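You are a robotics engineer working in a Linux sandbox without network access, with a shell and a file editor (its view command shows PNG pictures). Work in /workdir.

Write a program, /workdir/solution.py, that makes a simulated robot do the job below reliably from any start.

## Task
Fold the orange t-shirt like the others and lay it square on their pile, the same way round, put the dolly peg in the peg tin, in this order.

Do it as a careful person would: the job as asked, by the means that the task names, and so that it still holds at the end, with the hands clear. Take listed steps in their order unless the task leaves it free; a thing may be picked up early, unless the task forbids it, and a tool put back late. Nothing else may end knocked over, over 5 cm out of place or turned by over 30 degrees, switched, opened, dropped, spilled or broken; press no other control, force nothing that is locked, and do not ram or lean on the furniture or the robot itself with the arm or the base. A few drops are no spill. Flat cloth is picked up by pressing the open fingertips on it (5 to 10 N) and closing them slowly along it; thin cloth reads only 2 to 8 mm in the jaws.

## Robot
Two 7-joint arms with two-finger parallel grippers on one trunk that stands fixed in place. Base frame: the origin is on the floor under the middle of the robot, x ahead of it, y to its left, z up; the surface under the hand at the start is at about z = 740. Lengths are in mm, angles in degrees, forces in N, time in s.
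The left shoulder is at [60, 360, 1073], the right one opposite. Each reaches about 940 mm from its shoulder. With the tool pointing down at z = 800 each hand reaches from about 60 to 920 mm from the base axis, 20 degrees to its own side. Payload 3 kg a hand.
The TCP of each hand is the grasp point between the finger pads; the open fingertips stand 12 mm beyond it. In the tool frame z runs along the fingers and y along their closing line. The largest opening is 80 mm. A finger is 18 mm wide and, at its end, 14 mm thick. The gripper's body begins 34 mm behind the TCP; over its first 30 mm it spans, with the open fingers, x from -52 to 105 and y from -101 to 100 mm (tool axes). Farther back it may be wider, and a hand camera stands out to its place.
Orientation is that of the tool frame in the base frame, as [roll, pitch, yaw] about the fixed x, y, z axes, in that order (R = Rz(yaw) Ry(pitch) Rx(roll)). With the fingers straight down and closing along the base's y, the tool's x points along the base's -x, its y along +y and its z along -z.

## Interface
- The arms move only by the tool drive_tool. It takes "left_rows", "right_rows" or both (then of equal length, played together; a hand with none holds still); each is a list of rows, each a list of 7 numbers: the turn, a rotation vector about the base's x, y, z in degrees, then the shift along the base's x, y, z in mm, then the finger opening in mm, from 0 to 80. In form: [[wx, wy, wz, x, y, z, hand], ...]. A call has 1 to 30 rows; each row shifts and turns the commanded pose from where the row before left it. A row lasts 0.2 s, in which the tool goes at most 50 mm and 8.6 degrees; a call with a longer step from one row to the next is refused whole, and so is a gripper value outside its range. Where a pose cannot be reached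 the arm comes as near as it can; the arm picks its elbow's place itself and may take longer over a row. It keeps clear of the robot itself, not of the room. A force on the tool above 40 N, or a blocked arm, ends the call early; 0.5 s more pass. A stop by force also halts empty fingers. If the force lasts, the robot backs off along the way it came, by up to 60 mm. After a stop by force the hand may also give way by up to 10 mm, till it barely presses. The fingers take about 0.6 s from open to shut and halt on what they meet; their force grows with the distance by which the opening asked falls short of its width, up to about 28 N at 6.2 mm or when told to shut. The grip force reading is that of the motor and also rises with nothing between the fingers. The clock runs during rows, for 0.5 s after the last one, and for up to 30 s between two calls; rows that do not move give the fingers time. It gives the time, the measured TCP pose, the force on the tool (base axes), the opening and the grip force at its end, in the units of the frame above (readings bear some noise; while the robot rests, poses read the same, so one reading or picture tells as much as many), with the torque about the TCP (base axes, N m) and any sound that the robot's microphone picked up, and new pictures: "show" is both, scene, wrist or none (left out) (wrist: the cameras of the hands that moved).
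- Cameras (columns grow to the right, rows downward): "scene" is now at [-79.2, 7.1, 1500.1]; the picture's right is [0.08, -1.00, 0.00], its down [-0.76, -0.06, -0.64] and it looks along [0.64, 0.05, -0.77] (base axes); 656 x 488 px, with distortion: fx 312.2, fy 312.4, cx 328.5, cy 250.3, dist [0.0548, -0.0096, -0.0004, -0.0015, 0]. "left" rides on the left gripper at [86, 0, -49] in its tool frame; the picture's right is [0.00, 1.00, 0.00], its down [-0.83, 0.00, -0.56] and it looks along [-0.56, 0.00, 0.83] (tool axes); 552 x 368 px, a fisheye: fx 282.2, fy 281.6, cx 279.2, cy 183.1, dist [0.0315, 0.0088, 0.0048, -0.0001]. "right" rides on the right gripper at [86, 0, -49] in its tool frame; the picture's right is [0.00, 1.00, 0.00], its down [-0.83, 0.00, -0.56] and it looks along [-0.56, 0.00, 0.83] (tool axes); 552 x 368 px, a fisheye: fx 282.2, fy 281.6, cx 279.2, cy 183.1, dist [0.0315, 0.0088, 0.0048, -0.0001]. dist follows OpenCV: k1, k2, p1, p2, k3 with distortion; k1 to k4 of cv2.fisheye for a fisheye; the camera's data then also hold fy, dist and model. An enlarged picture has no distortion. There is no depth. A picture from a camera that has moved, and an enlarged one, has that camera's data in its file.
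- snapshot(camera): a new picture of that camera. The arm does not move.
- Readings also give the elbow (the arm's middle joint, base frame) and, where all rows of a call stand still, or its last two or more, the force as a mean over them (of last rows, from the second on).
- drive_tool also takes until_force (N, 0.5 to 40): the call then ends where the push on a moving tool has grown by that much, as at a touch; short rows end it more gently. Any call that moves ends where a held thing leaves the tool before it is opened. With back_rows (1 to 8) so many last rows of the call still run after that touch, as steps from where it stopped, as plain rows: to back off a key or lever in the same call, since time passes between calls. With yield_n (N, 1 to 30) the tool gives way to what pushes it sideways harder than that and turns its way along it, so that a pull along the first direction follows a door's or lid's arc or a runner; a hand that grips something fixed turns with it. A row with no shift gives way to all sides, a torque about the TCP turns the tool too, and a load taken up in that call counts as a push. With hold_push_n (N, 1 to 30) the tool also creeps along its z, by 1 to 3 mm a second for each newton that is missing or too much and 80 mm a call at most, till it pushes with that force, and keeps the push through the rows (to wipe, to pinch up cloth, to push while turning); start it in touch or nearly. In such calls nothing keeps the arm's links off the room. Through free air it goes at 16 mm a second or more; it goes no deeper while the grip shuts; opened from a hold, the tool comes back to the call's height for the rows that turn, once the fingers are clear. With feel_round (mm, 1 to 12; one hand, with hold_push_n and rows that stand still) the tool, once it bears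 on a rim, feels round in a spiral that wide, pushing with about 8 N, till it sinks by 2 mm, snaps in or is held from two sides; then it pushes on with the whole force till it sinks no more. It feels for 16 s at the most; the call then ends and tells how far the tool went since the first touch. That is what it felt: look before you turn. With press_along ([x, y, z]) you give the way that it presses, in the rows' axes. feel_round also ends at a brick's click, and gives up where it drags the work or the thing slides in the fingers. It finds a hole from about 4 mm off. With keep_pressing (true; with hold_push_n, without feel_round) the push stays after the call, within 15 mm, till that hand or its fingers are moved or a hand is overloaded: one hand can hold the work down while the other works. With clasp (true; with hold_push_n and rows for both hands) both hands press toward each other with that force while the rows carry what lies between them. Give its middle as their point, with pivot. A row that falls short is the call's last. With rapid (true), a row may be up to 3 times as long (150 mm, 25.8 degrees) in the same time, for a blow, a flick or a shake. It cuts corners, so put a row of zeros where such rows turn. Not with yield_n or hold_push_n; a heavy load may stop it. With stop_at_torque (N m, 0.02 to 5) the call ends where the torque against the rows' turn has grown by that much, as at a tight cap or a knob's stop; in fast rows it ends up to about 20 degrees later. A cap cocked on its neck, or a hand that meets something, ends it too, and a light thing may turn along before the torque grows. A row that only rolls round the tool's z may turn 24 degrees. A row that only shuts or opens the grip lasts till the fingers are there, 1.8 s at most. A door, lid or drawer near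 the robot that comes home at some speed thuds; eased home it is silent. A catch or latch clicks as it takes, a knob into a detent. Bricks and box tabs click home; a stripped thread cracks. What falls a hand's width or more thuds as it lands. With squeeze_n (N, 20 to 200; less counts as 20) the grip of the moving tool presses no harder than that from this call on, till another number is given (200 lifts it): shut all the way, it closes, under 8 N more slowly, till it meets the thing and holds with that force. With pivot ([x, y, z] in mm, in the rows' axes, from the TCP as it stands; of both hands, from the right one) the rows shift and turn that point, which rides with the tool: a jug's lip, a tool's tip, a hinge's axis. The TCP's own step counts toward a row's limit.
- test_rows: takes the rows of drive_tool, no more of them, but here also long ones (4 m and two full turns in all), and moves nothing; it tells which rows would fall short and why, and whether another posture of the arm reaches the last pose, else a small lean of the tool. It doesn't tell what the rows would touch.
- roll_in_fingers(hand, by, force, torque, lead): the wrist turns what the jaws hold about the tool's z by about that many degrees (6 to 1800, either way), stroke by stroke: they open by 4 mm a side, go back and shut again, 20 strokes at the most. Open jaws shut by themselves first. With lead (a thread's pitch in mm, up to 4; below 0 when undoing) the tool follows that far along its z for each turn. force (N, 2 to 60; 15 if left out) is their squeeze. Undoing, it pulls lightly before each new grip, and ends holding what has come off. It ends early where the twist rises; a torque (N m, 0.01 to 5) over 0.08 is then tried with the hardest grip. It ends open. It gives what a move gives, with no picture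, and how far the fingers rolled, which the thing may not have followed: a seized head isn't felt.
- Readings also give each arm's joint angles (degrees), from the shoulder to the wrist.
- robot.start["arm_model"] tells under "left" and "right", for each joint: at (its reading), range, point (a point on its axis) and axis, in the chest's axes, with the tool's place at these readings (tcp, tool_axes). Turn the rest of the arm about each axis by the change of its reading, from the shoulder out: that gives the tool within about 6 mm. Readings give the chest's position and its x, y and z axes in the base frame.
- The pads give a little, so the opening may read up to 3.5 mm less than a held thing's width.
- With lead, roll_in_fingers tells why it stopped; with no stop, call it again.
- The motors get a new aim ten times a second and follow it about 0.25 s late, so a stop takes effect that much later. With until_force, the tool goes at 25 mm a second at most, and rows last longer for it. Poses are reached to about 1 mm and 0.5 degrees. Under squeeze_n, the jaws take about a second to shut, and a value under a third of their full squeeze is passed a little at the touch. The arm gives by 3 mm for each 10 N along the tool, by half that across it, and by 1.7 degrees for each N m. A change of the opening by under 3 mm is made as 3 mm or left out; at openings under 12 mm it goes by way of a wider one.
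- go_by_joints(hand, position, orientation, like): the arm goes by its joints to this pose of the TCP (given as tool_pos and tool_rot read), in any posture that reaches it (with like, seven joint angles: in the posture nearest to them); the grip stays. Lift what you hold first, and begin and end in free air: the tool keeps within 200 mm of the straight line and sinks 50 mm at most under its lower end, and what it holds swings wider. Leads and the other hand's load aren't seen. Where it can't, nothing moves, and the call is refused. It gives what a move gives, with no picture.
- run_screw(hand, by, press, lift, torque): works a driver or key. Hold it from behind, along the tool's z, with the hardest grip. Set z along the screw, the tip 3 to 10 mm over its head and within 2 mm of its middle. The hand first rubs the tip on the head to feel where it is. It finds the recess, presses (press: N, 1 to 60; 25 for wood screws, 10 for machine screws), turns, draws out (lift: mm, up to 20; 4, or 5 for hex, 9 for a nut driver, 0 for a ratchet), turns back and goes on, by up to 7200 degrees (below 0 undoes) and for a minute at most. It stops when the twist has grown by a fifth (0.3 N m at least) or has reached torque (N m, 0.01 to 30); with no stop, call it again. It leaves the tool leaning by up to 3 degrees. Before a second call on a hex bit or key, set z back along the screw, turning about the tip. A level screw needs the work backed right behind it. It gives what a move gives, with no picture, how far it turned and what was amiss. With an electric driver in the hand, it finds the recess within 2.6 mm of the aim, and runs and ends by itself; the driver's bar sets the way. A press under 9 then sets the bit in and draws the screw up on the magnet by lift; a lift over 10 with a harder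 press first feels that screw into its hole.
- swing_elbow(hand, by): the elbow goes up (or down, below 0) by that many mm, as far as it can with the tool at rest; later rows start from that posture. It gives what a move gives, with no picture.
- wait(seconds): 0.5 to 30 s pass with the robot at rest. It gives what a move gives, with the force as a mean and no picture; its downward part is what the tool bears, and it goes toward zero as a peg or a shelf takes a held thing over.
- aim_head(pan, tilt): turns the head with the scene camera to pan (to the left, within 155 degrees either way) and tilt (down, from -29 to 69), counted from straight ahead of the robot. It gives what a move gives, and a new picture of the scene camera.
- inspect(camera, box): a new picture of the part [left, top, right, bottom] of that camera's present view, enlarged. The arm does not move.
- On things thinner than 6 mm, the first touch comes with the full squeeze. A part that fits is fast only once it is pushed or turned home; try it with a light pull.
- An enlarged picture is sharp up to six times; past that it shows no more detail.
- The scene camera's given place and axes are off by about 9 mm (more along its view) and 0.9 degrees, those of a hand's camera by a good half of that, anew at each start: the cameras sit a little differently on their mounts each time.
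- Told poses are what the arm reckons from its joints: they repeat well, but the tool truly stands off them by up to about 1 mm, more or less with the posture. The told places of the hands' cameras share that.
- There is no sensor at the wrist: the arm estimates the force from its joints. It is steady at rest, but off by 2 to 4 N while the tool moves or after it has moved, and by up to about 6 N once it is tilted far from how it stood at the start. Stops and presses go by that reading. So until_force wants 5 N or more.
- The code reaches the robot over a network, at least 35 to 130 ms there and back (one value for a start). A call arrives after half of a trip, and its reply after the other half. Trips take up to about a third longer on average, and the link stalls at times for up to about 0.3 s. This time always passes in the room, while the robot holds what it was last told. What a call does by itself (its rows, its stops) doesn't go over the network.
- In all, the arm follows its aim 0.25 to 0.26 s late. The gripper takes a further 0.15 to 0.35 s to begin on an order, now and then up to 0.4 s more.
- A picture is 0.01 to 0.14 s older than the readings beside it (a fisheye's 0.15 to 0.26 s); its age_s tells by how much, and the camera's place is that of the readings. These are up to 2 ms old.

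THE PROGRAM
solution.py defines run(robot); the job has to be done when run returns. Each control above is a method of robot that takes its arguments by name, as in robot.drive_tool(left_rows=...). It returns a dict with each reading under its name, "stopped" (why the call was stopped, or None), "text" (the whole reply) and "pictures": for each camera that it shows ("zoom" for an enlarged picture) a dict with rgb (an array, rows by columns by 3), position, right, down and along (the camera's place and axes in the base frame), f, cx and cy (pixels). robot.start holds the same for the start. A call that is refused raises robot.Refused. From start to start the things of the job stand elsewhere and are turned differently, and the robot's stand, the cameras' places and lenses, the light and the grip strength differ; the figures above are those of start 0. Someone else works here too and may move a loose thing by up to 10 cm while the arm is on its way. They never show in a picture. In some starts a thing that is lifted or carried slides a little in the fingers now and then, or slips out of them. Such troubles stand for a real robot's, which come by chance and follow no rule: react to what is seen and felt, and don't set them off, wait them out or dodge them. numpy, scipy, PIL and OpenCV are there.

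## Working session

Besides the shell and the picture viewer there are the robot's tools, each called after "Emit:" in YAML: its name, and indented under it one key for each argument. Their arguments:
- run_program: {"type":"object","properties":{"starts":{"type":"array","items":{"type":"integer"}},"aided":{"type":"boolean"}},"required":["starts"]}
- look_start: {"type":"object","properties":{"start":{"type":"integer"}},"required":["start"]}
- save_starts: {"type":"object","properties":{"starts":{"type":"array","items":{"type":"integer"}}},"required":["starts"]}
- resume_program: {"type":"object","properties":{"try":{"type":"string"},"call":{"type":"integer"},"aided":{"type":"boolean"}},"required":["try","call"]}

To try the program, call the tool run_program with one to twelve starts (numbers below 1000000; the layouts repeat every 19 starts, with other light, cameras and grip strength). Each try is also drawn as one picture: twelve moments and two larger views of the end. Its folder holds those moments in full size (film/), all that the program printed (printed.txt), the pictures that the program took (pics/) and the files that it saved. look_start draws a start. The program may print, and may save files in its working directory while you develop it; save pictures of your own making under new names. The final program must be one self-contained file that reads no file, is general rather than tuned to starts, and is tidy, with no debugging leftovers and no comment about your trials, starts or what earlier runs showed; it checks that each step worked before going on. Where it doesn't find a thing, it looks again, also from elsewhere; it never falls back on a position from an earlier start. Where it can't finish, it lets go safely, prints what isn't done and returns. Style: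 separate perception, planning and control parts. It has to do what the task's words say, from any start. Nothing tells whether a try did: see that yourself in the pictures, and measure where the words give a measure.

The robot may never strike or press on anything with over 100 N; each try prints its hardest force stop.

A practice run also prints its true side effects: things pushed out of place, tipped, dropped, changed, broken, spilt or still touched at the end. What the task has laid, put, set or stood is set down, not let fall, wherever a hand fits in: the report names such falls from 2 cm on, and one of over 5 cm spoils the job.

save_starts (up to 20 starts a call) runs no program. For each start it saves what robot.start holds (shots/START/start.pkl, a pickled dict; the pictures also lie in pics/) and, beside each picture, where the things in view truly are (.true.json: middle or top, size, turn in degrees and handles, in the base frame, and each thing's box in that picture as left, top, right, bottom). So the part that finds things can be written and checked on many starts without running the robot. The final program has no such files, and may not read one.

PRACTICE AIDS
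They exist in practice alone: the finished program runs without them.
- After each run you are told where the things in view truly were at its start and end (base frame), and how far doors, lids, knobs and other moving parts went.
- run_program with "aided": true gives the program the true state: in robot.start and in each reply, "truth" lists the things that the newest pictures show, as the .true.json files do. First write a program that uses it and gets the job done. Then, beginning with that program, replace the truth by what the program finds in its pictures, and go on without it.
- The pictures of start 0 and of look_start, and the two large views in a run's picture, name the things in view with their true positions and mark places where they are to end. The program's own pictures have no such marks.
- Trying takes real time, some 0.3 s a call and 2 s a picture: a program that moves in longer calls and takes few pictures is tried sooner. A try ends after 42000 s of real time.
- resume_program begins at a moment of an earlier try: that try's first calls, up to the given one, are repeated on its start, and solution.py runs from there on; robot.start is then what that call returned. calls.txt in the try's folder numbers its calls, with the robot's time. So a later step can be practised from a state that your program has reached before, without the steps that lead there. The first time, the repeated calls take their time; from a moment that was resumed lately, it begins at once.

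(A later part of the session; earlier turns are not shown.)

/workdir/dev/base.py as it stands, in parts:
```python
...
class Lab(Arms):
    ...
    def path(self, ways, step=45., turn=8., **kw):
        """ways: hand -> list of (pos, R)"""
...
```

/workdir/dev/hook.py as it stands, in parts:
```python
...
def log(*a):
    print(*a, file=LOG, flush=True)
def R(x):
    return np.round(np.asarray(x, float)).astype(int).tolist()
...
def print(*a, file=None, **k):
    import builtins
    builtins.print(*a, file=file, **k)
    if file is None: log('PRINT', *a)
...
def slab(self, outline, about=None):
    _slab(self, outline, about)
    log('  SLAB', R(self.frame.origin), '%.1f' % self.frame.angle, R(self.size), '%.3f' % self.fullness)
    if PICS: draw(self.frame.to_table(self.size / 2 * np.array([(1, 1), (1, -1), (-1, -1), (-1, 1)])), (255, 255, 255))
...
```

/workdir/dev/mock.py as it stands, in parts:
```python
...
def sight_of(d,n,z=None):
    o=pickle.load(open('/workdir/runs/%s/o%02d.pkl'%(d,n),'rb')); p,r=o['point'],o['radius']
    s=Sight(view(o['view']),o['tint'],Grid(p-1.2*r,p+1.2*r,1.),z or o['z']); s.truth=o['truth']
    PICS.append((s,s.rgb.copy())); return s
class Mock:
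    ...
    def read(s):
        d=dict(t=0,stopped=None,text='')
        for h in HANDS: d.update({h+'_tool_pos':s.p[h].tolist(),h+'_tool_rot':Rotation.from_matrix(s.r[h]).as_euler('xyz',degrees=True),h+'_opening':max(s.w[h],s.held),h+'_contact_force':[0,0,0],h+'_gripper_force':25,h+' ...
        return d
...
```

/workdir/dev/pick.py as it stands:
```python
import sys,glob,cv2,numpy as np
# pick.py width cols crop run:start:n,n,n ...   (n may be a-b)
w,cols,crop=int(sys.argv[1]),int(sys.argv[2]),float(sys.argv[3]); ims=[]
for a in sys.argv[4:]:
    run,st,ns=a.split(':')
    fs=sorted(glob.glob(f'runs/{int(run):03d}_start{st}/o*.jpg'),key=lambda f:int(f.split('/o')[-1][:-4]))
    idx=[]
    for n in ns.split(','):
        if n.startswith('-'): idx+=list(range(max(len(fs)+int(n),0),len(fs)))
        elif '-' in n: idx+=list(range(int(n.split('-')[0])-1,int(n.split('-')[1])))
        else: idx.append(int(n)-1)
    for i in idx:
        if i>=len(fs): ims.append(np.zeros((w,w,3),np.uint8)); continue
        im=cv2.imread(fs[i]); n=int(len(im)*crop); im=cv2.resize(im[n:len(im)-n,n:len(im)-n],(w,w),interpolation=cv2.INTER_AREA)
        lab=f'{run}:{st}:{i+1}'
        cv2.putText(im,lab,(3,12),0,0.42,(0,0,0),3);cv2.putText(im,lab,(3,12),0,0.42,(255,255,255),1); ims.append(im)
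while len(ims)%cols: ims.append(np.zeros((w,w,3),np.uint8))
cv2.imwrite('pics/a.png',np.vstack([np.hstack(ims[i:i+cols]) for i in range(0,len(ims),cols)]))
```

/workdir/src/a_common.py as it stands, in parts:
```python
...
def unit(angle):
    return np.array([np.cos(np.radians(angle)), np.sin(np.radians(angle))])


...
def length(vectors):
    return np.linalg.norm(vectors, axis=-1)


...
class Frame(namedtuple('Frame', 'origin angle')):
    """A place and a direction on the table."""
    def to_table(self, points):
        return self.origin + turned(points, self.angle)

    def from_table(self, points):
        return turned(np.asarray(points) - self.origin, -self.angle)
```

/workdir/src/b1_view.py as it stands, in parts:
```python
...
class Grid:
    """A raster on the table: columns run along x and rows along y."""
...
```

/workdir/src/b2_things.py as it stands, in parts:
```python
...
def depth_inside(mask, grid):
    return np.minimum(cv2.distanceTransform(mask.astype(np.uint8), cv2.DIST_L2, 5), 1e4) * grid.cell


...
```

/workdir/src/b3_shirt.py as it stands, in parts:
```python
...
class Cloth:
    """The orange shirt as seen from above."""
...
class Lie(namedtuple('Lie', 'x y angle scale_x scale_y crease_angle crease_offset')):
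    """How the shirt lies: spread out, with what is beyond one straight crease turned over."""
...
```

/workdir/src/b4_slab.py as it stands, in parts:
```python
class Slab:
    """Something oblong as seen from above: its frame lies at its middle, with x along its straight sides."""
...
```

```bash
cd /workdir && cat > dev/story.py <<'E'
import sys,re
for s in sys.argv[2:]:
    out=[]
    for l in open(f'/workdir/runs/{sys.argv[1]}_start{s}/log.txt'):
        w=None
        if l.startswith('LOOK'): w='|'+l.split()[1]
        elif l.startswith('  FIT'): w=re.search(r'misfit 0?(\S+)\d',l)[1]+('P' if l.strip().endswith('True') and 'FIT False' in l else '')
        elif l.startswith('PRINT'): w='!'+l[15:].strip().replace('the shirt ','')[:42]+'!'
        elif l.startswith('MOUNTS'): w='survey'
        elif l.strip() in('STRIP','STACKED','PEGDONE'): w=l.strip()
        elif l.startswith('t='):
            who=l.split()[1]
            if who.endswith('pinch.pinch'): w={'take_tip':'tip','pinch_both':'both','turn_over':'flap','draw_up':'up','fetch':'fp'}[who.split('.')[0]]+'/'.join(re.findall(r' w([\d.]+)',l))
            elif who.endswith('lay.release'): w='lay'
            elif who.endswith('fetch.release'): w='fetch'
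            elif who.endswith('stretch.carry') and 'stretch' in last:
                p=[list(map(int,x)) for x in re.findall(r'[lr]\[(-?\d+), (-?\d+)',l)]; w='span%d'%(((p[0][0]-p[1][0])**2+(p[0][1]-p[1][1])**2)**.5)+('T' if p[0][0]+p[1][0]>1000 else '')
            last=who
        if w and (not out or out[-1]!=w): out.append(w)
    print('==',s,' '.join(out))
E
python dev/story.py 034 228 229 244 245 246 231 243
```

```text
== 228 survey |1 |2 fetch |3 tip2.6 |4 tip2.7 span520 lay |5 .46 .05 both3.2/3.6 span252T lay |6 .04 flap2.7 |7 flap2.6 |8 flap3.1 |9 flap2.9 |10 STRIP both1.5/5.8 |11 !is not folded neatly: something sticks out! |12 1.23P .54 tip7.5 |13 tip2.6 span400 !what was held has slipped out of the finge! |14 .90 .28 tip2.0 |15 tip3.2 span431 lay |16 .39 .14 tip3.6 |17 tip3.2 span495 lay |18 .39 .13 tip2.6 |19 tip3.7 span480 lay |20 .41 .12 both2.6/4.4 span338 lay |21 .10P .06 both2.0/2.6 span218T lay |22 .15 .10 tip2.9 |23 tip2.9 span509 lay |24 .29 .18 tip2.4 |25 tip3.1 span430 lay |26 .35P .10 tip2.4 |27 tip2.6 span519 lay |28 .42 .04 both4.2/3.2 span246T !what was held has slipped out of the finge! |29 .82 .20 tip2.7 |30 tip2.9 span504 lay |31 .44P .15 tip5.6 |32 tip2.0 span482 lay !does not come to lie flat! |33 .43 .10 both5.3/2.7 span311T lay |34 .04 flap2.7 |35 flap39.6 !stopped in row 3 (left hand): the force on! |36 flap2.0 |37 flap2.6 |38 flap2.6 |39 STRIP both5.4/3.6 both1.9/3.6 |40 |41 |42 |43 !is not folded neatly: its collar is not in! |44 1.16P .48 tip2.2 |45 tip3.7 span391 lay |46 .40 .15 tip2.6 |47 tip4.9 span494 lay |48 .27 .05 tip3.2 |49 tip2.6 span465 lay |50 .25 .02 tip3.9 |51 tip2.7 span505 lay |52 .34 .05 both4.2/4.2 span233T lay |53 .07 .06 both2.7/2.9 span256T lay |54 .04 flap2.6 |55 flap3.6 |56 flap2.4 |57 flap3.4 |58 STRIP !the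 shirt's sides are not folded in straig! |59 .61 .10 tip3.2 |60 tip2.6 span518 lay |61 .34 .16 tip3.4 |62 tip2.7 span518 lay |63 .35 .13 both2.6/3.6 span328 lay |64 .08P .06 both3.1/2.4 span252T lay |65 .07 .04 both7.7/2.7 span281 lay |66 .03 flap2.4 |67 flap3.6 |68 flap4.8 |69 flap2.0 |70 STRIP both2.7/5.3 |71 |72 |73 up7.1 |74 |75 STACKED |76 |77 |78 |79 |80 |81 |82 PEGDONE
== 229 survey |1 |2 fetch |3 tip2.7 |4 tip3.1 span519 lay |5 .41 .03 both2.2/2.5 span254T lay |6 .05 flap2.3 |7 flap2.5 |8 flap2.3 |9 flap4.5 flap4.4 |10 STRIP !stopped in row 8 (left hand): the arm was ! |11 .59 .11 tip2.9 |12 tip2.3 span488 lay |13 .89 .23 tip2.3 |14 tip2.9 span519 lay |15 .42 .12 both2.5/3.4 span327 lay |16 .14 .09 tip2.9 |17 tip2.9 span496 lay |18 .06 .05 tip2.1 |19 tip2.7 span519 lay |20 .41 .15 tip2.9 |21 tip2.5 span519 lay |22 .43 .15 tip3.5 |23 tip2.3 span519 lay |24 .45 .15 tip4.9 |25 tip2.3 span517 lay |26 .42 .14 tip3.0 |27 tip2.3 span518 lay |28 .44 .15 tip2.3 |29 tip2.3 span519 lay |30 .34 .05 both3.2/2.9 span248T lay |31 .05 flap2.3 |32 flap2.3 |33 flap2.5 |34 flap3.1 |35 STRIP both3.6/5.9 |36 !is not folded neatly: its size is wrong! |37 1.12P .48 tip2.2 |38 tip2.5 span463 lay |39 .65 .17 both2.3/2.3 span199T lay |40 .08P .05 both2.1/2.3 span264T lay |41 .08 .02 both2.3/2.3 span218T lay |42 .07 .02 tip2.9 |43 tip3.1 span459 lay |44 .66 .10 both2.7/2.6 span312 lay |45 .59 .10 tip2.2 |46 tip2.7 span461 lay |47 .95 .30 tip2.2 |48 tip2.9 span445 lay |49 .53 .10 tip2.5 |50 tip3.4 span463 lay |51 .51 .11 tip3.5 |52 tip2.9 span459 lay |53 .52 .07 !stopped in row 4 (right hand): the force o! |54 .52 .07 !stopped in row 4 (right hand): the force o! !does not come to lie flat! |55 .55 .07 !stopped in row 3 (right hand): the force o! |56 .53 .07 both2.7/4.4 span226T lay |57 .21P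 .04 tip2.3 |58 tip2.0 span443 lay |59 .33 .07 tip3.6 |60 tip3.0 span459 lay |61 .51 .08 both2.5/3.2 span242T lay |62 .06 flap2.3 |63 flap4.0 |64 flap3.0 |65 flap2.7 |66 STRIP !the shirt's sides are not folded in straig! |67 .43 .09 tip2.1 |68 tip2.7 span498 lay |69 .54 .06 tip2.7 |70 tip2.3 span519 lay |71 .36 .03 both2.5/2.9 span247T lay |72 .07 both2.3/2.9 span245T lay |73 .06 flap2.3 |74 flap4.2 |75 flap2.3 |76 flap3.6 |77 STRIP both3.4/2.3 |78 |79 |80 up7.5 |81 STACKED |82 |83 |84 |85 |86 |87 |88 PEGDONE
== 244 survey |1 |2 fetch |3 tip4.2 |4 tip2.7 span521 lay |5 .36 .05 tip2.9 |6 tip1.9 span520 lay |7 .34 .07 both2.7/3.0 span247T lay |8 .07 .06 both2.7/2.9 span248T lay |9 .06 flap2.5 |10 flap3.4 |11 flap2.5 |12 flap3.2 |13 STRIP both4.2/6.8 |14 |15 |16 !is not folded neatly: its collar is not in! |17 survey |18 |19 |20 fp0.0 |21 fp0.2 !what was held has slipped out of the finge! |22 1.13P .52 tip4.2 |23 !no tip of could be pinched! |24 1.28P .57 tip3.6 |25 !the orange shirt is not in sight! |26 1.36P .64 tip3.4 |27 tip2.7 span448 lay |28 .47P .11 tip2.5 |29 tip2.5 span519 lay |30 .33 .11 both2.7/4.8 span260T lay |31 .03 flap39.9 !stopped in row 3 (right hand): the force o! |32 flap1.7 |33 flap2.7 |34 flap2.3 |35 flap2.7 |36 STRIP both2.3/8.2 !stopped in row 4 (right hand): the held th! |37 .97 .39 tip3.2 |38 !no tip of could be pinched! |39 1.10 .40 tip4.6 |40 !no tip of could be pinched! |41 1.34 .58 tip2.5 |42 tip3.4 span507 lay |43 .85 .23 tip3.0 |44 tip2.9 span518 lay |45 .87 .26 tip2.7 |46 tip2.5 span519 lay |47 .48 .16 tip6.8 |48 tip2.5 span516 lay |49 .65 .13 both8.0/3.6 span385 lay |50 .61 .13 tip3.6 |51 tip3.6 span416 lay |52 .54P .19 tip2.5 |53 tip2.5 span518 lay |54 .45 .08 tip5.5 |55 !no tip of could be pinched! |56 1.56 .65 tip6.8 |57 !the orange shirt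 is not in sight! |58 1.48 .72 tip2.7 |59 tip2.5 span457 lay !does not come to lie flat! |60 .79 .17 tip2.7 |61 tip1.7 span520 lay |62 .41 .05 both2.7/4.0 span245T lay |63 .08 .06 both4.6/3.2 both4.8/3.2 span260T lay |64 .07 .05 both6.8/3.0 span252T lay |65 .04 flap2.7 |66 flap5.1 |67 flap2.7 |68 flap2.7 |69 STRIP both5.5/4.9 |70 |71 |72 up8.4 |73 |74 |75 STACKED |76 |77 |78 |79 |80 PEGDONE
== 245 survey |1 |2 fetch |3 tip2.7 |4 tip2.5 span518 lay |5 .42 .04 both3.6/3.2 span251T lay |6 .05 flap3.0 |7 !stopped in row 8 (left hand): the force on! |8 !stopped in row 8 (left hand): the force on! |9 !stopped in row 8 (left hand): the force on! |10 flap2.7 |11 flap2.3 |12 STRIP !the shirt's sides are not folded in straig! |13 .33 .06 both2.5/4.0 span215T lay |14 .14 .07 both2.7/2.1 span224T lay |15 .11 .08 both2.5/4.0 span234T lay |16 .08 tip3.4 |17 tip2.3 span495 lay |18 .41 .08 both2.5/3.6 span241T lay |19 .07 .05 both7.8/3.4 both7.6/3.4 span245T lay |20 .08 .06 both2.7/3.6 span228T lay |21 .08 .05 tip2.9 |22 tip2.5 span505 lay |23 .33 .04 both8.0/2.9 span261T lay |24 .05 flap2.9 |25 !stopped in row 8 (left hand): the force on! |26 !stopped in row 8 (left hand): the force on! |27 !stopped in row 8 (left hand): the force on! |28 flap2.9 |29 flap2.7 |30 STRIP !the shirt's sides are not folded in straig! |31 .33 .05 both2.7/4.2 span224T lay |32 .18 .07 both2.5/3.8 span216T lay |33 .14 .07 both2.7/3.2 span238T lay |34 .13 .07 tip3.6 |35 tip2.7 span391 lay |36 .45 .06 both2.9/1.7 span296T !stopped in row 24 (right hand): the held t! |37 .48 .14 tip2.7 |38 tip3.2 span395 lay |39 .24P .14 tip3.6 |40 tip3.4 span427 lay |41 1.03 .24 tip3.6 |42 tip2.5 span445 lay |43 .65 .16 both2.7/3.4 span201 lay |44 .31 .10 both3.2/3.4 span220T span273T lay |45 .25 .09 tip3.4 |46 tip4.0 span395 lay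 |47 .81 .23 tip4.2 |48 tip3.0 span442 lay !does not come to lie flat! |49 .74 .16 tip3.4 |50 tip2.7 span494 lay |51 .63 .10 both3.8/3.0 span335 lay |52 .28 .14 both2.5/2.3 span275T lay |53 .33 .17 tip2.9 |54 tip2.5 span500 lay |55 .60 .07 both2.5/3.8 span328 lay |56 .12P .08 tip3.2 |57 tip2.7 span480 lay |58 .41 .06 both2.3/2.9 span258T lay |59 .04 flap2.9 |60 flap3.0 |61 flap2.5 |62 flap2.9 |63 STRIP both6.5/4.2 both6.5/3.2 |64 |65 |66 up8.9 |67 |68 |69 STACKED |70 |71 !stopped in row 4 (left hand): the held thi! |72 |73 |74 |75 |76 PEGDONE
== 246 survey |1 |2 fetch |3 tip2.5 |4 tip2.7 span518 lay |5 .40 .03 both2.5/2.5 span248T lay |6 .04 flap2.3 |7 flap3.0 |8 flap3.0 |9 flap2.7 |10 STRIP both6.8/4.4 |11 |12 |13 |14 !is not folded neatly: its collar is not in! |15 1.17P .49 tip0.0 tip6.5 tip6.3 |16 !the orange shirt is not in sight! |17 1.23 .56 tip1.5 |18 tip3.6 span496 lay |19 .45P .08 tip2.7 |20 tip3.0 span494 lay |21 .42 .03 tip2.5 |22 tip2.9 span517 lay |23 .40 .13 tip2.1 |24 tip2.9 span519 lay |25 .39 .14 tip3.2 |26 tip2.5 span518 lay |27 .41 .14 tip2.7 |28 tip3.2 span519 lay |29 .42 .15 tip3.2 |30 tip2.9 span517 lay |31 .39 .14 both3.0/3.0 span330 lay |32 .13 .09 tip2.7 |33 tip2.7 span443 lay |34 .21 .03 tip2.9 |35 tip2.9 span489 lay |36 .52P .14 tip2.1 |37 tip1.9 span519 lay !does not come to lie flat! |38 .41 .05 both2.5/2.7 span266T lay |39 .04 flap2.5 |40 flap5.5 |41 flap2.5 |42 flap4.4 |43 STRIP both4.6/0.0 both4.6 |44 |45 |46 up7.6 |47 |48 STACKED |49 |50 |51 |52 |53 |54 |55 PEGDONE
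== 231 survey |1 |2 fetch |3 tip2.6 |4 tip3.0 span518 lay |5 .45 .06 both2.7/4.5 span267T lay |6 .05 flap2.6 |7 flap3.0 |8 flap2.4 |9 flap2.7 |10 STRIP !the shirt's sides are not folded in straig! |11 .67 .10 tip3.8 |12 !no tip of could be pinched! |13 1.10 .49 tip1.9 |14 tip2.7 span507 lay |15 .45 .13 tip3.0 |16 tip2.6 span518 lay |17 .46 .04 both2.7/3.0 span275T lay |18 .04 flap2.7 |19 flap2.6 |20 flap2.6 |21 flap2.6 |22 STRIP both2.2/7.0 both2.4/7.0 |23 |24 |25 up7.5 |26 |27 STACKED |28 |29 |30 |31 |32 PEGDONE
== 243 survey |1 |2 fetch |3 tip2.3 |4 tip2.6 span520 lay |5 .40 .03 both4.4/2.6 span246T lay |6 .04 flap2.3 |7 flap2.6 |8 flap2.6 |9 flap3.6 |10 STRIP both2.6/1.8 |11 !is not folded neatly: its size is wrong, i! |12 1.15P .56 tip5.2 |13 tip1.8 span388 lay |14 .52 .12 both2.6/2.9 span289 lay |15 .12 .11 both2.9/3.4 span220T lay |16 .08 .09 both2.9/2.9 span235T lay |17 .08 tip2.6 |18 tip2.6 span501 lay |19 .64 .11 tip2.6 |20 tip1.8 span519 lay |21 .49 .06 both3.1/2.6 span269T lay |22 .08 .06 both2.9/3.6 span323 lay |23 .04 flap2.6 |24 flap3.1 |25 flap2.3 |26 flap2.3 |27 STRIP both3.1/8.3 |28 |29 |30 up7.8 |31 |32 STACKED |33 |34 |35 |36 |37 |38 |39 PEGDONE
```

```bash
cd /workdir && python dev/pick.py 190 8 0.08 034:229:11-30 034:246:15-34
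```

```text
(no output)
```

View /workdir/pics/a.png

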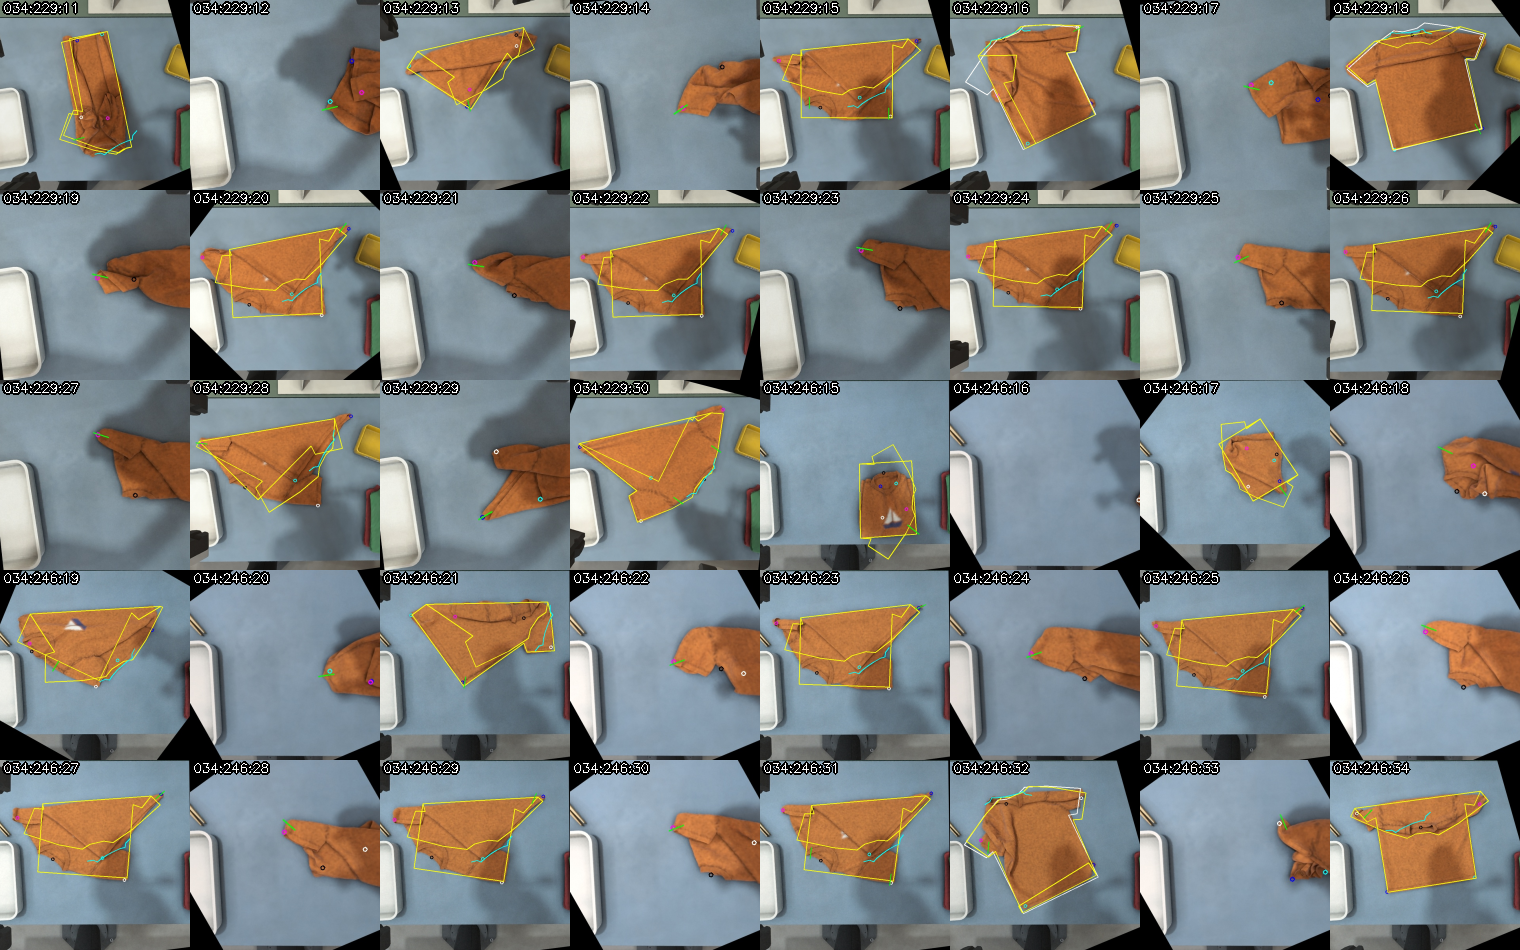

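```bash
cd /workdir && cat > dev/states.py <<'E'
exec(open('/workdir/dev/mock.py').read())
import builtins,re,collections
P=builtins.print
rows=[]
for d in sorted(sum((glob.glob(f'/workdir/runs/{r}_*') for r in sys.argv[1:]),[])):
    L=open(d+'/log.txt').read().split('\n'); rel=None; act=''; last=''; span=0
    for i,l in enumerate(L):
        if l.startswith('t='):
            who=l.split()[1]; p=np.array([list(map(int,x)) for x in re.findall(r'[lr]\[(-?\d+), (-?\d+)',l)])
            if who.endswith('pinch.pinch'): act=who.split('.')[0]
            if who.endswith('lay.release'): rel=p
            if who.endswith('stretch.carry'): span=length(p[0]-p[1])
        if l.startswith('PRINT'): rel=None
        if l.startswith('LOOK') and i+2<len(L) and L[i+2].startswith('  FIT'):
            n=int(l.split()[1]); T=[t for t in pickle.load(open(f'{d}/o{n:02d}.pkl','rb'))['truth'] or [] if 'orange' in t['name']]
            if not T: continue
            C=np.array(T[0]['own_corners']+[T[0]['neck']])[:,:2]
            fits=[(float(re.search(r'misfit (\S+)',x)[1])+(.015 if 'FIT True' in x else 0),x) for x in L[i+2:i+4] if x.startswith('  FIT')]
            x=min(fits)[1]; v=list(map(float,re.search(r'\[(.*)\]',x)[1].split())); v[3:5]=map(float,x.split(']')[1].split()[:2]); lie=Lie(*v); m=float(re.search(r'misfit (\S+)',x)[1])
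            F=lie.to_table(np.array([(0,158),(0,-158),(425,0.)])); err=max(min(length(F[:2]-C[:2]).max(),length(F[1::-1]-C[:2]).max()),length(F[2]-C[4]))
            names=['H0','H1','C0','C1','N']
            held='-' if rel is None else '+'.join(names[np.argmin(length(C-q))] if length(C-q).min()<90 else '?' for q in rel[::-1])
            nxt=next((x.split()[1].split('.')[0] for x in L[i:] if x.startswith('t=') and x.split()[1].endswith('pinch.pinch')),'')
            rows.append(dict(d=d[14:],n=n,act=act if rel is not None else '-',held=held,span=span,m=m,err=err,nxt=nxt,pr=x.endswith('True'),C=C)); rel=None
pickle.dump(rows,open('/tmp/rows.pkl','wb'))
for lo,hi in ((0,.06),(.06,.08),(.08,.1),(.1,.12),(.12,.15),(.15,.2)):
    e=[r['err'] for r in rows if lo<=r['m']<hi]; P(lo,hi,len(e),'right',sum(x<110 for x in e))
g=collections.defaultdict(list)
for r in rows:
    if r['act']=='take_tip': g[r['held']].append('%d:%02d%s%s%s'%(r['span']/10,100*r['m'],'P'*r['pr'],'x'*int(r['err']>110),'*'*(r['nxt']=='pinch_both')))
for k in sorted(g): P(k,len(g[k]),*g[k][-30:])
E
python dev/states.py 029 030 031 034
```

```text
0 0.06 106 right 106
0.06 0.08 40 right 39
0.08 0.1 16 right 11
0.1 0.12 16 right 6
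0.12 0.15 20 right 4
0.15 0.2 16 right 3
?+? 1 49:08Px
?+C0 1 39:14Px
?+C1 3 43:14x 39:15x 46:17x*
?+H0 1 45:10*
?+H1 4 51:03 44:11P 49:10x* 50:07*
C0+? 1 44:07x
C0+C1 4 49:04P* 49:05 38:12* 44:03
C0+H0 51 51:06* 51:03* 52:05* 37:20 51:04* 51:03* 52:05* 51:04* 50:05* 51:03* 51:05* 45:08* 51:03* 51:03* 51:06* 51:04* 51:03* 51:04* 52:03* 51:06* 52:05 52:07* 51:11x* 51:08x 52:05* 51:04* 49:08* 50:04* 48:06* 51:03*
C1+? 1 43:10P
C1+C0 2 46:02 49:06
C1+H1 5 51:04* 52:04 41:19P 39:06* 48:14P
H0+? 2 50:23x 51:26x
H0+C0 14 51:09x 52:13Px* 50:15Px 51:12x* 51:15x 51:15x 51:15x 51:14x 51:15x 51:13x 51:14x 51:14x 51:15x 51:14x*
H0+N 2 46:30x 44:10x
H1+C1 7 49:13x 48:12x* 50:18x 51:16x 51:13x* 51:16x 51:13x*
H1+N 1 46:11x
N+H0 4 49:06 50:13 50:11 44:16*
N+H1 7 48:03 48:05 48:23 45:07* 42:24 39:23x 49:03
```

```bash
cd /workdir && python dev/pick.py 300 5 0.19 034:228:43 034:229:80,81 034:244:16 034:230:13,16 034:245:66,69 034:246:14 034:244:75
```

```text
(no output)
```

View /workdir/pics/a.png

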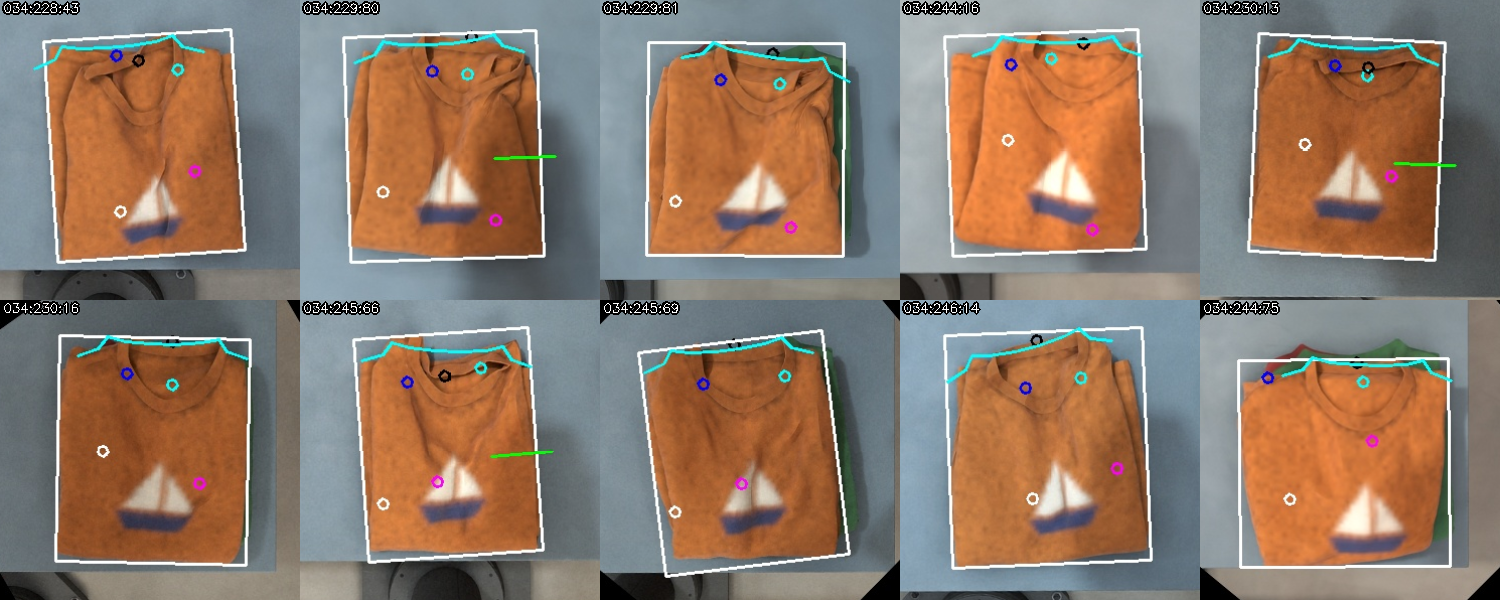

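```bash
cd /workdir && cat > /tmp/n.py <<'E'
exec(open('/workdir/dev/mock.py').read())
import builtins,re
P=builtins.print
def find_neckline(cloth, slab):
    light = np.log(cloth.sight.rgb[..., 0].astype(np.float32) + 6)
    xx, xy, yy = (ndimage.gaussian_filter(light, 1.5, order=order) * (depth_inside(cloth.sight.orange, cloth.grid) > 5) for order in ((0, 2), (1, 1), (2, 0)))
    lows = slab.frame.to_table(Grid((slab.size[0] / 2 - 95, -60), (slab.size[0] / 2 - 30, 61), 2.0).points.reshape(-1, 1, 2))
    fits = []
    for radius in RADII:
        score = 0
        for ray in unit(slab.frame.angle + 180 + np.arange(-SPAN, SPAN+1, 5)).T:
            ridge = np.clip(xx * ray[0] ** 2 + 2 * xy * ray[0] * ray[1] + yy * ray[1] ** 2, -CL/3, CL)
            score = score + cloth.grid.read(ridge, lows + radius * unit(slab.frame.angle) + np.outer((radius, radius + RIB), ray)).mean(1)
        fits.append((score.max()/CL/(SPAN*2/5+1), *slab.frame.from_table(lows[np.argmax(score), 0]), radius))
    return max(fits)
cases=[]
for d in sorted(os.path.basename(d) for d in glob.glob('/workdir/runs/03[014]_*')):
    n=0;seen=set()
    for l in open(f'/workdir/runs/{d}/log.txt'):
        if l.startswith('LOOK'): n=int(l.split()[1])
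        if l.startswith('  SLAB'): ang=float(l.split(']')[1].split()[0])
        if l.startswith('  FOLD [') and n not in seen:
            seen.add(n); cases.append((d,n,ang))
res=[]
for d,n,ang in cases:
    c=Cloth(sight_of(d,n)); PICS.clear(); s=Slab(c.outline,ang); t=[t for t in c.sight.truth if 'orange' in t['name']][0]
    r=[*s.frame.from_table(t['neck'][:2]),s.size[0]/2]
    for RADII,SPAN,CL,RIB in (((35,42,50,60),55,.01,14),((35,42,50,60),55,.01,12),((42,50,),65,.01,13)): r+=find_neckline(c,s)
    res.append(r)
res=np.array(res); np.set_printoptions(precision=2)
for k in range(3):
    e=res[:,5+4*k]-res[:,1]; P(k,np.percentile(abs(e),(50,80,95,100)),'score',np.percentile(res[:,3+4*k],(0,10,50,90)),'depth',np.percentile(res[:,2]-res[:,4+4*k],(0,10,50,90,100)),np.polyfit(res[:,5+4*k],res[:,1],1))
P(*['%s:%d %d/%d %.2f |'%(c[0][9:],c[1],r[1],r[13],r[11]) for c,r in zip(cases,res) if abs(r[1]-r[13])>10 or abs(r[1])>20])
E
time python /tmp/n.py
```

```text
0 [ 4.99  8.69 16.48 28.81] score [0.32 0.43 0.61 0.74] depth [31.  51.  59.  71.2 87. ] [1.01 0.98]
1 [ 5.15 10.06 17.93 28.08] score [0.3  0.37 0.49 0.57] depth [31.  49.  59.  71.4 81. ] [0.93 0.22]
2 [ 4.93  8.84 17.68 22.4 ] score [0.3  0.38 0.45 0.55] depth [31.  51.  59.  73.2 93. ] [1.01 0.47]
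202:14 22/19 0.47 | 205:11 22/20 0.32 | 205:14 19/34 0.42 | 205:15 15/-5 0.39 | 205:16 12/-7 0.44 | 205:17 9/-8 0.46 | 215:15 -6/9 0.40 | 217:11 -25/-18 0.66 | 217:13 -24/-16 0.69 | 217:14 -32/-35 0.52 | 217:15 -35/-31 0.45 | 217:16 -42/-39 0.40 | 217:17 -42/-42 0.46 | 222:11 -43/-40 0.56 | 222:13 -48/-40 0.41 | 222:14 -59/-56 0.39 | 222:15 -63/-59 0.33 | 222:16 -65/-56 0.36 | 222:17 -67/-58 0.45 | 223:12 22/15 0.45 | 223:14 22/17 0.39 | 223:15 33/20 0.40 | 223:16 30/21 0.46 | 223:17 29/19 0.51 | 223:18 25/15 0.53 | 226:14 -22/-13 0.54 | 226:16 -22/-13 0.44 | 226:17 -21/-3 0.42 | 226:19 -23/-12 0.45 | 226:20 -22/-11 0.41 | 227:15 -21/-20 0.46 | 227:16 -24/-19 0.49 | 227:17 -26/-20 0.51 | 227:18 -25/-20 0.45 | 228:11 32/28 0.43 | 228:42 0/-20 0.33 | 228:73 1/-16 0.35 | 228:74 1/-9 0.40 | 229:36 -8/5 0.41 | 229:78 -24/-17 0.51 | 229:80 -31/-32 0.42 | 229:81 -26/-23 0.44 | 243:11 -20/-15 0.52 | 243:28 2/-19 0.45 | 244:14 -39/-35 0.46 | 244:16 -41/-40 0.47 | 245:64 0/-18 0.57 | 245:66 -1/-13 0.42 | 245:67 -5/-18 0.46 | 245:68 -4/-15 0.44 |
real	1m5.549s
user	1m4.705s
sys	0m1.181s
```

```bash
cd /workdir && python dev/pick.py 220 6 0.12 034:228:6-11 034:229:31-36 034:243:6-11 034:244:9-14 034:231:6-10 034:229:10 034:228:54-58 034:229:66
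```

```text
(no output)
```

View /workdir/pics/a.png

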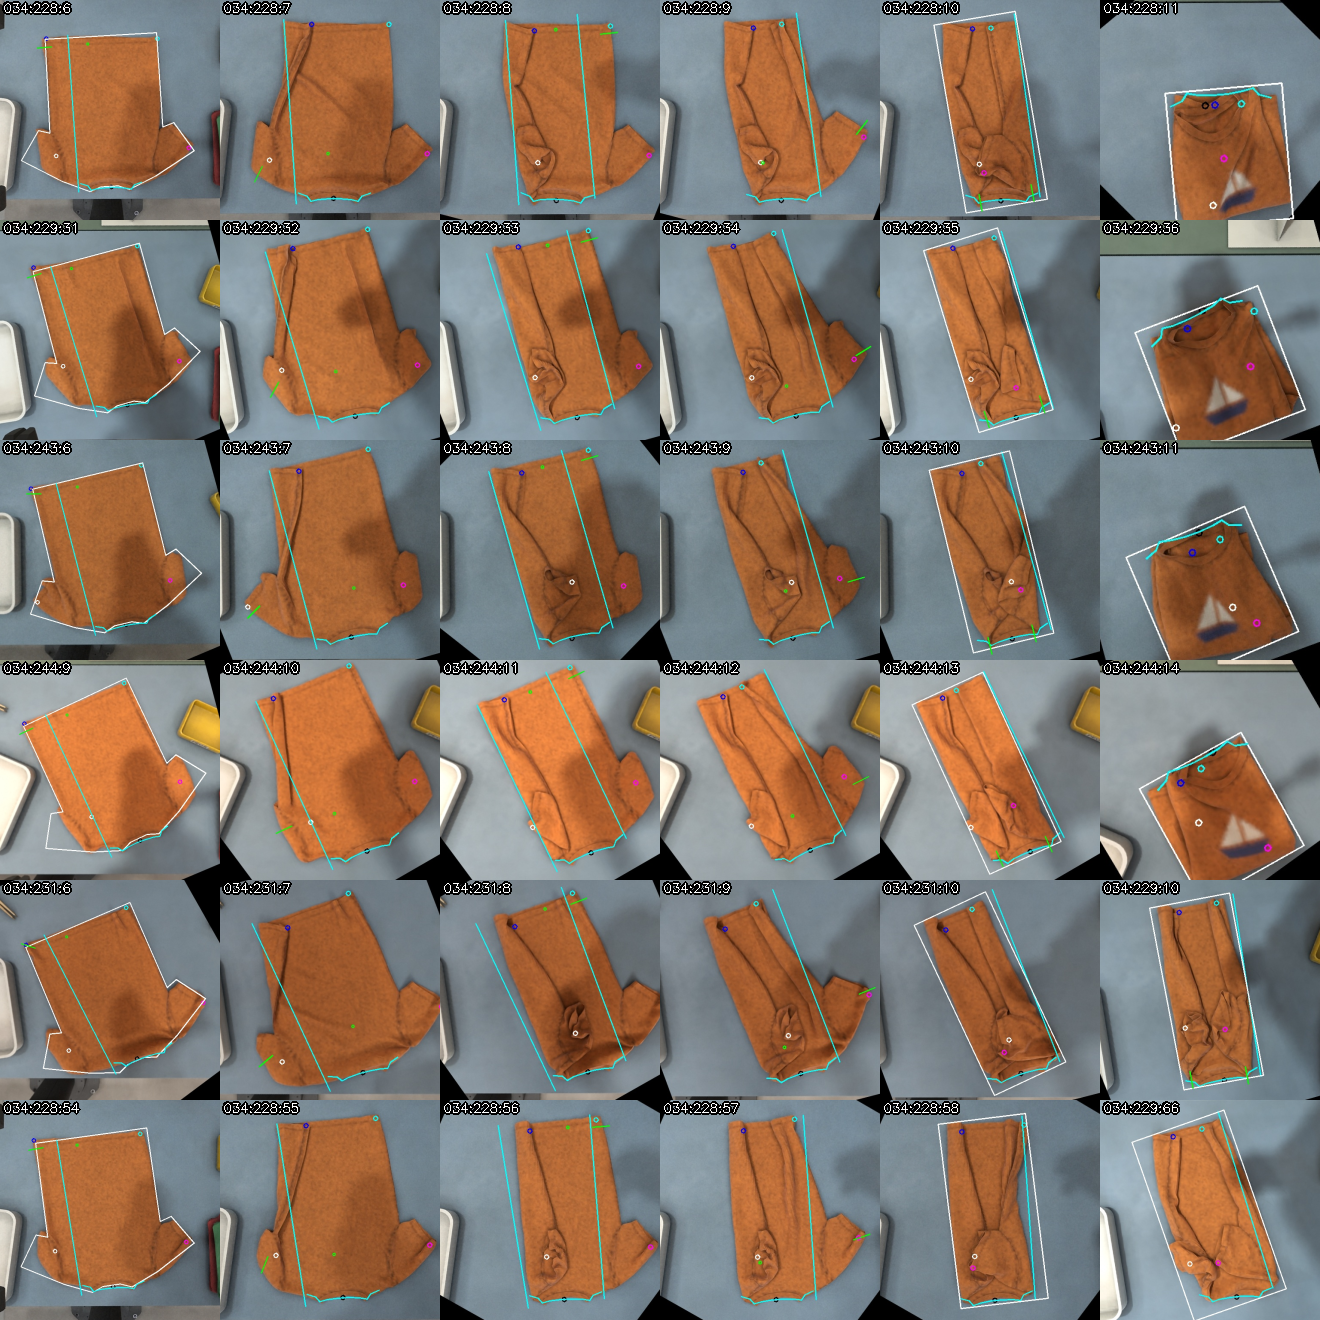

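```bash
cd /workdir && cat > dev/half.py <<'E'
exec(open('/workdir/dev/mock.py').read())
import builtins,re
P=builtins.print
def T(d,n):
    t=[t for t in pickle.load(open(f'{d}/o{n:02d}.pkl','rb'))['truth'] if 'orange' in t['name']][0]; return np.array(t['own_corners']+[t['neck']])[:,:2]
def H(l): return np.array([list(map(int,x)) for x in re.findall(r'[lr]\[(-?\d+), (-?\d+), (-?\d+)',l)],float)
P('pinch y l,r | neck y | widths | release y l,r z | neck x-hem x, y | hem shift x,y | result')
for d in sorted(sum((glob.glob(f'/workdir/runs/{r}_*') for r in sys.argv[1:]),[])):
    L=open(d+'/log.txt').read().split('\n')
    for i,l in enumerate(L):
        if l.startswith('LOOK'): n=int(l.split()[1])
        if l=='STRIP':
            m=re.search(r'\[(-?\d+), (-?\d+)\] (\S+) \[(\d+), (\d+)\] (\S+)',L[i-1]); F=Frame(np.array([float(m[1]),float(m[2])]),float(m[3]))
            seg=L[i:i+30]; seg=seg[:next(k for k,x in enumerate(seg+['PRINT']) if x.startswith('PRINT') or x.startswith('  FOLD'))+1]
            if not seg[-1].startswith('  FOLD'): continue
            pp={}
            for x in seg:
                if 'pinch.pinch ' in x:
                    for h,a,b,w in re.findall(r'([lr])\[(-?\d+), (-?\d+).*? w(\S+)',x): pp[h]=(F.from_table((float(a),float(b)))[1],w)
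            rel=H([x for x in seg if 'halve.carry' in x][-1]); a,b=F.from_table(T(d,n)),F.from_table(T(d,n+1))
            f=re.search(r'\[(\d+), (\d+)\] full 0(\S+)\d bulge (\d+)',seg[-1])
            P('%s:%d'%(d[23:],n),m[4],m[5],m[6][1:4],R([pp['l'][0],pp['r'][0]]),R(a[4,1]),pp['l'][1],pp['r'][1],R(F.from_table(rel[:,:2])[:,1]),R(rel[:,2].max()-740),'neck',R([b[4,0]-b[:2,0].mean(),b[4,1]]),'hem',R((b-a)[:2].mean(0)),*f.groups())
E
python dev/half.py 031 034
```

```text
pinch y l,r | neck y | widths | release y l,r z | neck x-hem x, y | hem shift x,y | result
214:11 437 197 .85 [58, -78] -9 5.8 3.7 [62, -74] 37 neck [44, -1] hem [-60, -12] 234 199 .83 11
215:10 441 183 .86 [60, -56] 3 3.0 2.7 [69, -48] 36 neck [41, 10] hem [-47, -4] 224 196 .82 11
217:10 432 167 .82 [39, -63] -20 4.1 7.8 [44, -59] 39 neck [26, -23] hem [-50, 15] 219 161 .89 5
222:10 429 175 .85 [47, -43] -15 3.1 2.0 [47, -44] 39 neck [6, -20] hem [-53, 15] 212 193 .85 11
223:11 445 189 .86 [61, -51] 23 2.4 7.6 [56, -59] 35 neck [10, 18] hem [-40, -7] 217 203 .86 6
226:13 432 185 .89 [58, -59] -9 3.2 2.0 [50, -69] 65 neck [21, -21] hem [-47, 17] 218 195 .86 9
227:10 440 169 .92 [60, -57] -4 4.0 3.4 [59, -60] 35 neck [11, -5] hem [-46, 3] 216 188 .87 7
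228:10 444 191 .85 [57, -63] 11 1.5 5.8 [51, -68] 36 neck [4, 6] hem [-44, -19] 226 194 .83 16
228:39 439 177 .91 [63, -61] 7 1.9 3.6 [62, -65] 35 neck [1, 4] hem [-46, -20] 210 186 .94 3
228:70 438 187 .86 [53, -60] 7 2.7 5.3 [62, -53] 59 neck [31, 19] hem [-55, 5] 218 187 .92 3
229:35 442 180 .87 [60, -70] -3 3.6 5.9 [68, -64] 36 neck [24, 2] hem [-46, 4] 220 218 .84 14
229:77 432 190 .84 [72, -44] -3 3.4 2.3 [61, -56] 36 neck [37, -12] hem [-44, 12] 220 195 .88 6
230:10 434 185 .90 [71, -64] -9 3.6 3.2 [71, -66] 35 neck [5, -12] hem [-54, 5] 215 189 .90 5
231:22 443 176 .89 [63, -67] -6 2.4 7.0 [66, -64] 35 neck [40, -3] hem [-49, -9] 222 182 .93 3
232:10 442 178 .87 [67, -69] 1 3.4 1.6 [66, -71] 36 neck [21, -7] hem [-54, 12] 221 178 .90 5
235:11 436 174 .90 [63, -61] 1 5.9 4.2 [65, -61] 35 neck [47, 9] hem [-51, 4] 225 184 .87 8
243:10 437 193 .83 [52, -50] 1 2.6 1.8 [64, -38] 36 neck [24, 11] hem [-47, 4] 226 215 .78 17
243:27 436 180 .93 [63, -68] 3 3.1 8.3 [65, -67] 36 neck [-2, 10] hem [-48, 9] 206 190 .90 5
244:13 434 182 .87 [52, -61] -17 4.2 6.8 [53, -58] 36 neck [20, -16] hem [-55, 32] 216 194 .89 9
244:69 440 181 .88 [63, -70] -2 5.5 4.9 [68, -64] 42 neck [32, 7] hem [-49, -5] 221 188 .90 4
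245:63 434 167 .90 [57, -55] 6 6.5 3.2 [56, -57] 36 neck [7, 9] hem [-58, 2] 224 174 .85 9
246:10 441 186 .88 [51, -71] -7 6.8 4.4 [57, -67] 35 neck [38, -5] hem [-48, -1] 218 198 .88 7
246:43 433 168 .91 [57, -52] -3 4.6 4.6 [56, -53] 41 neck [29, 1] hem [-51, 2] 221 181 .85 8
```

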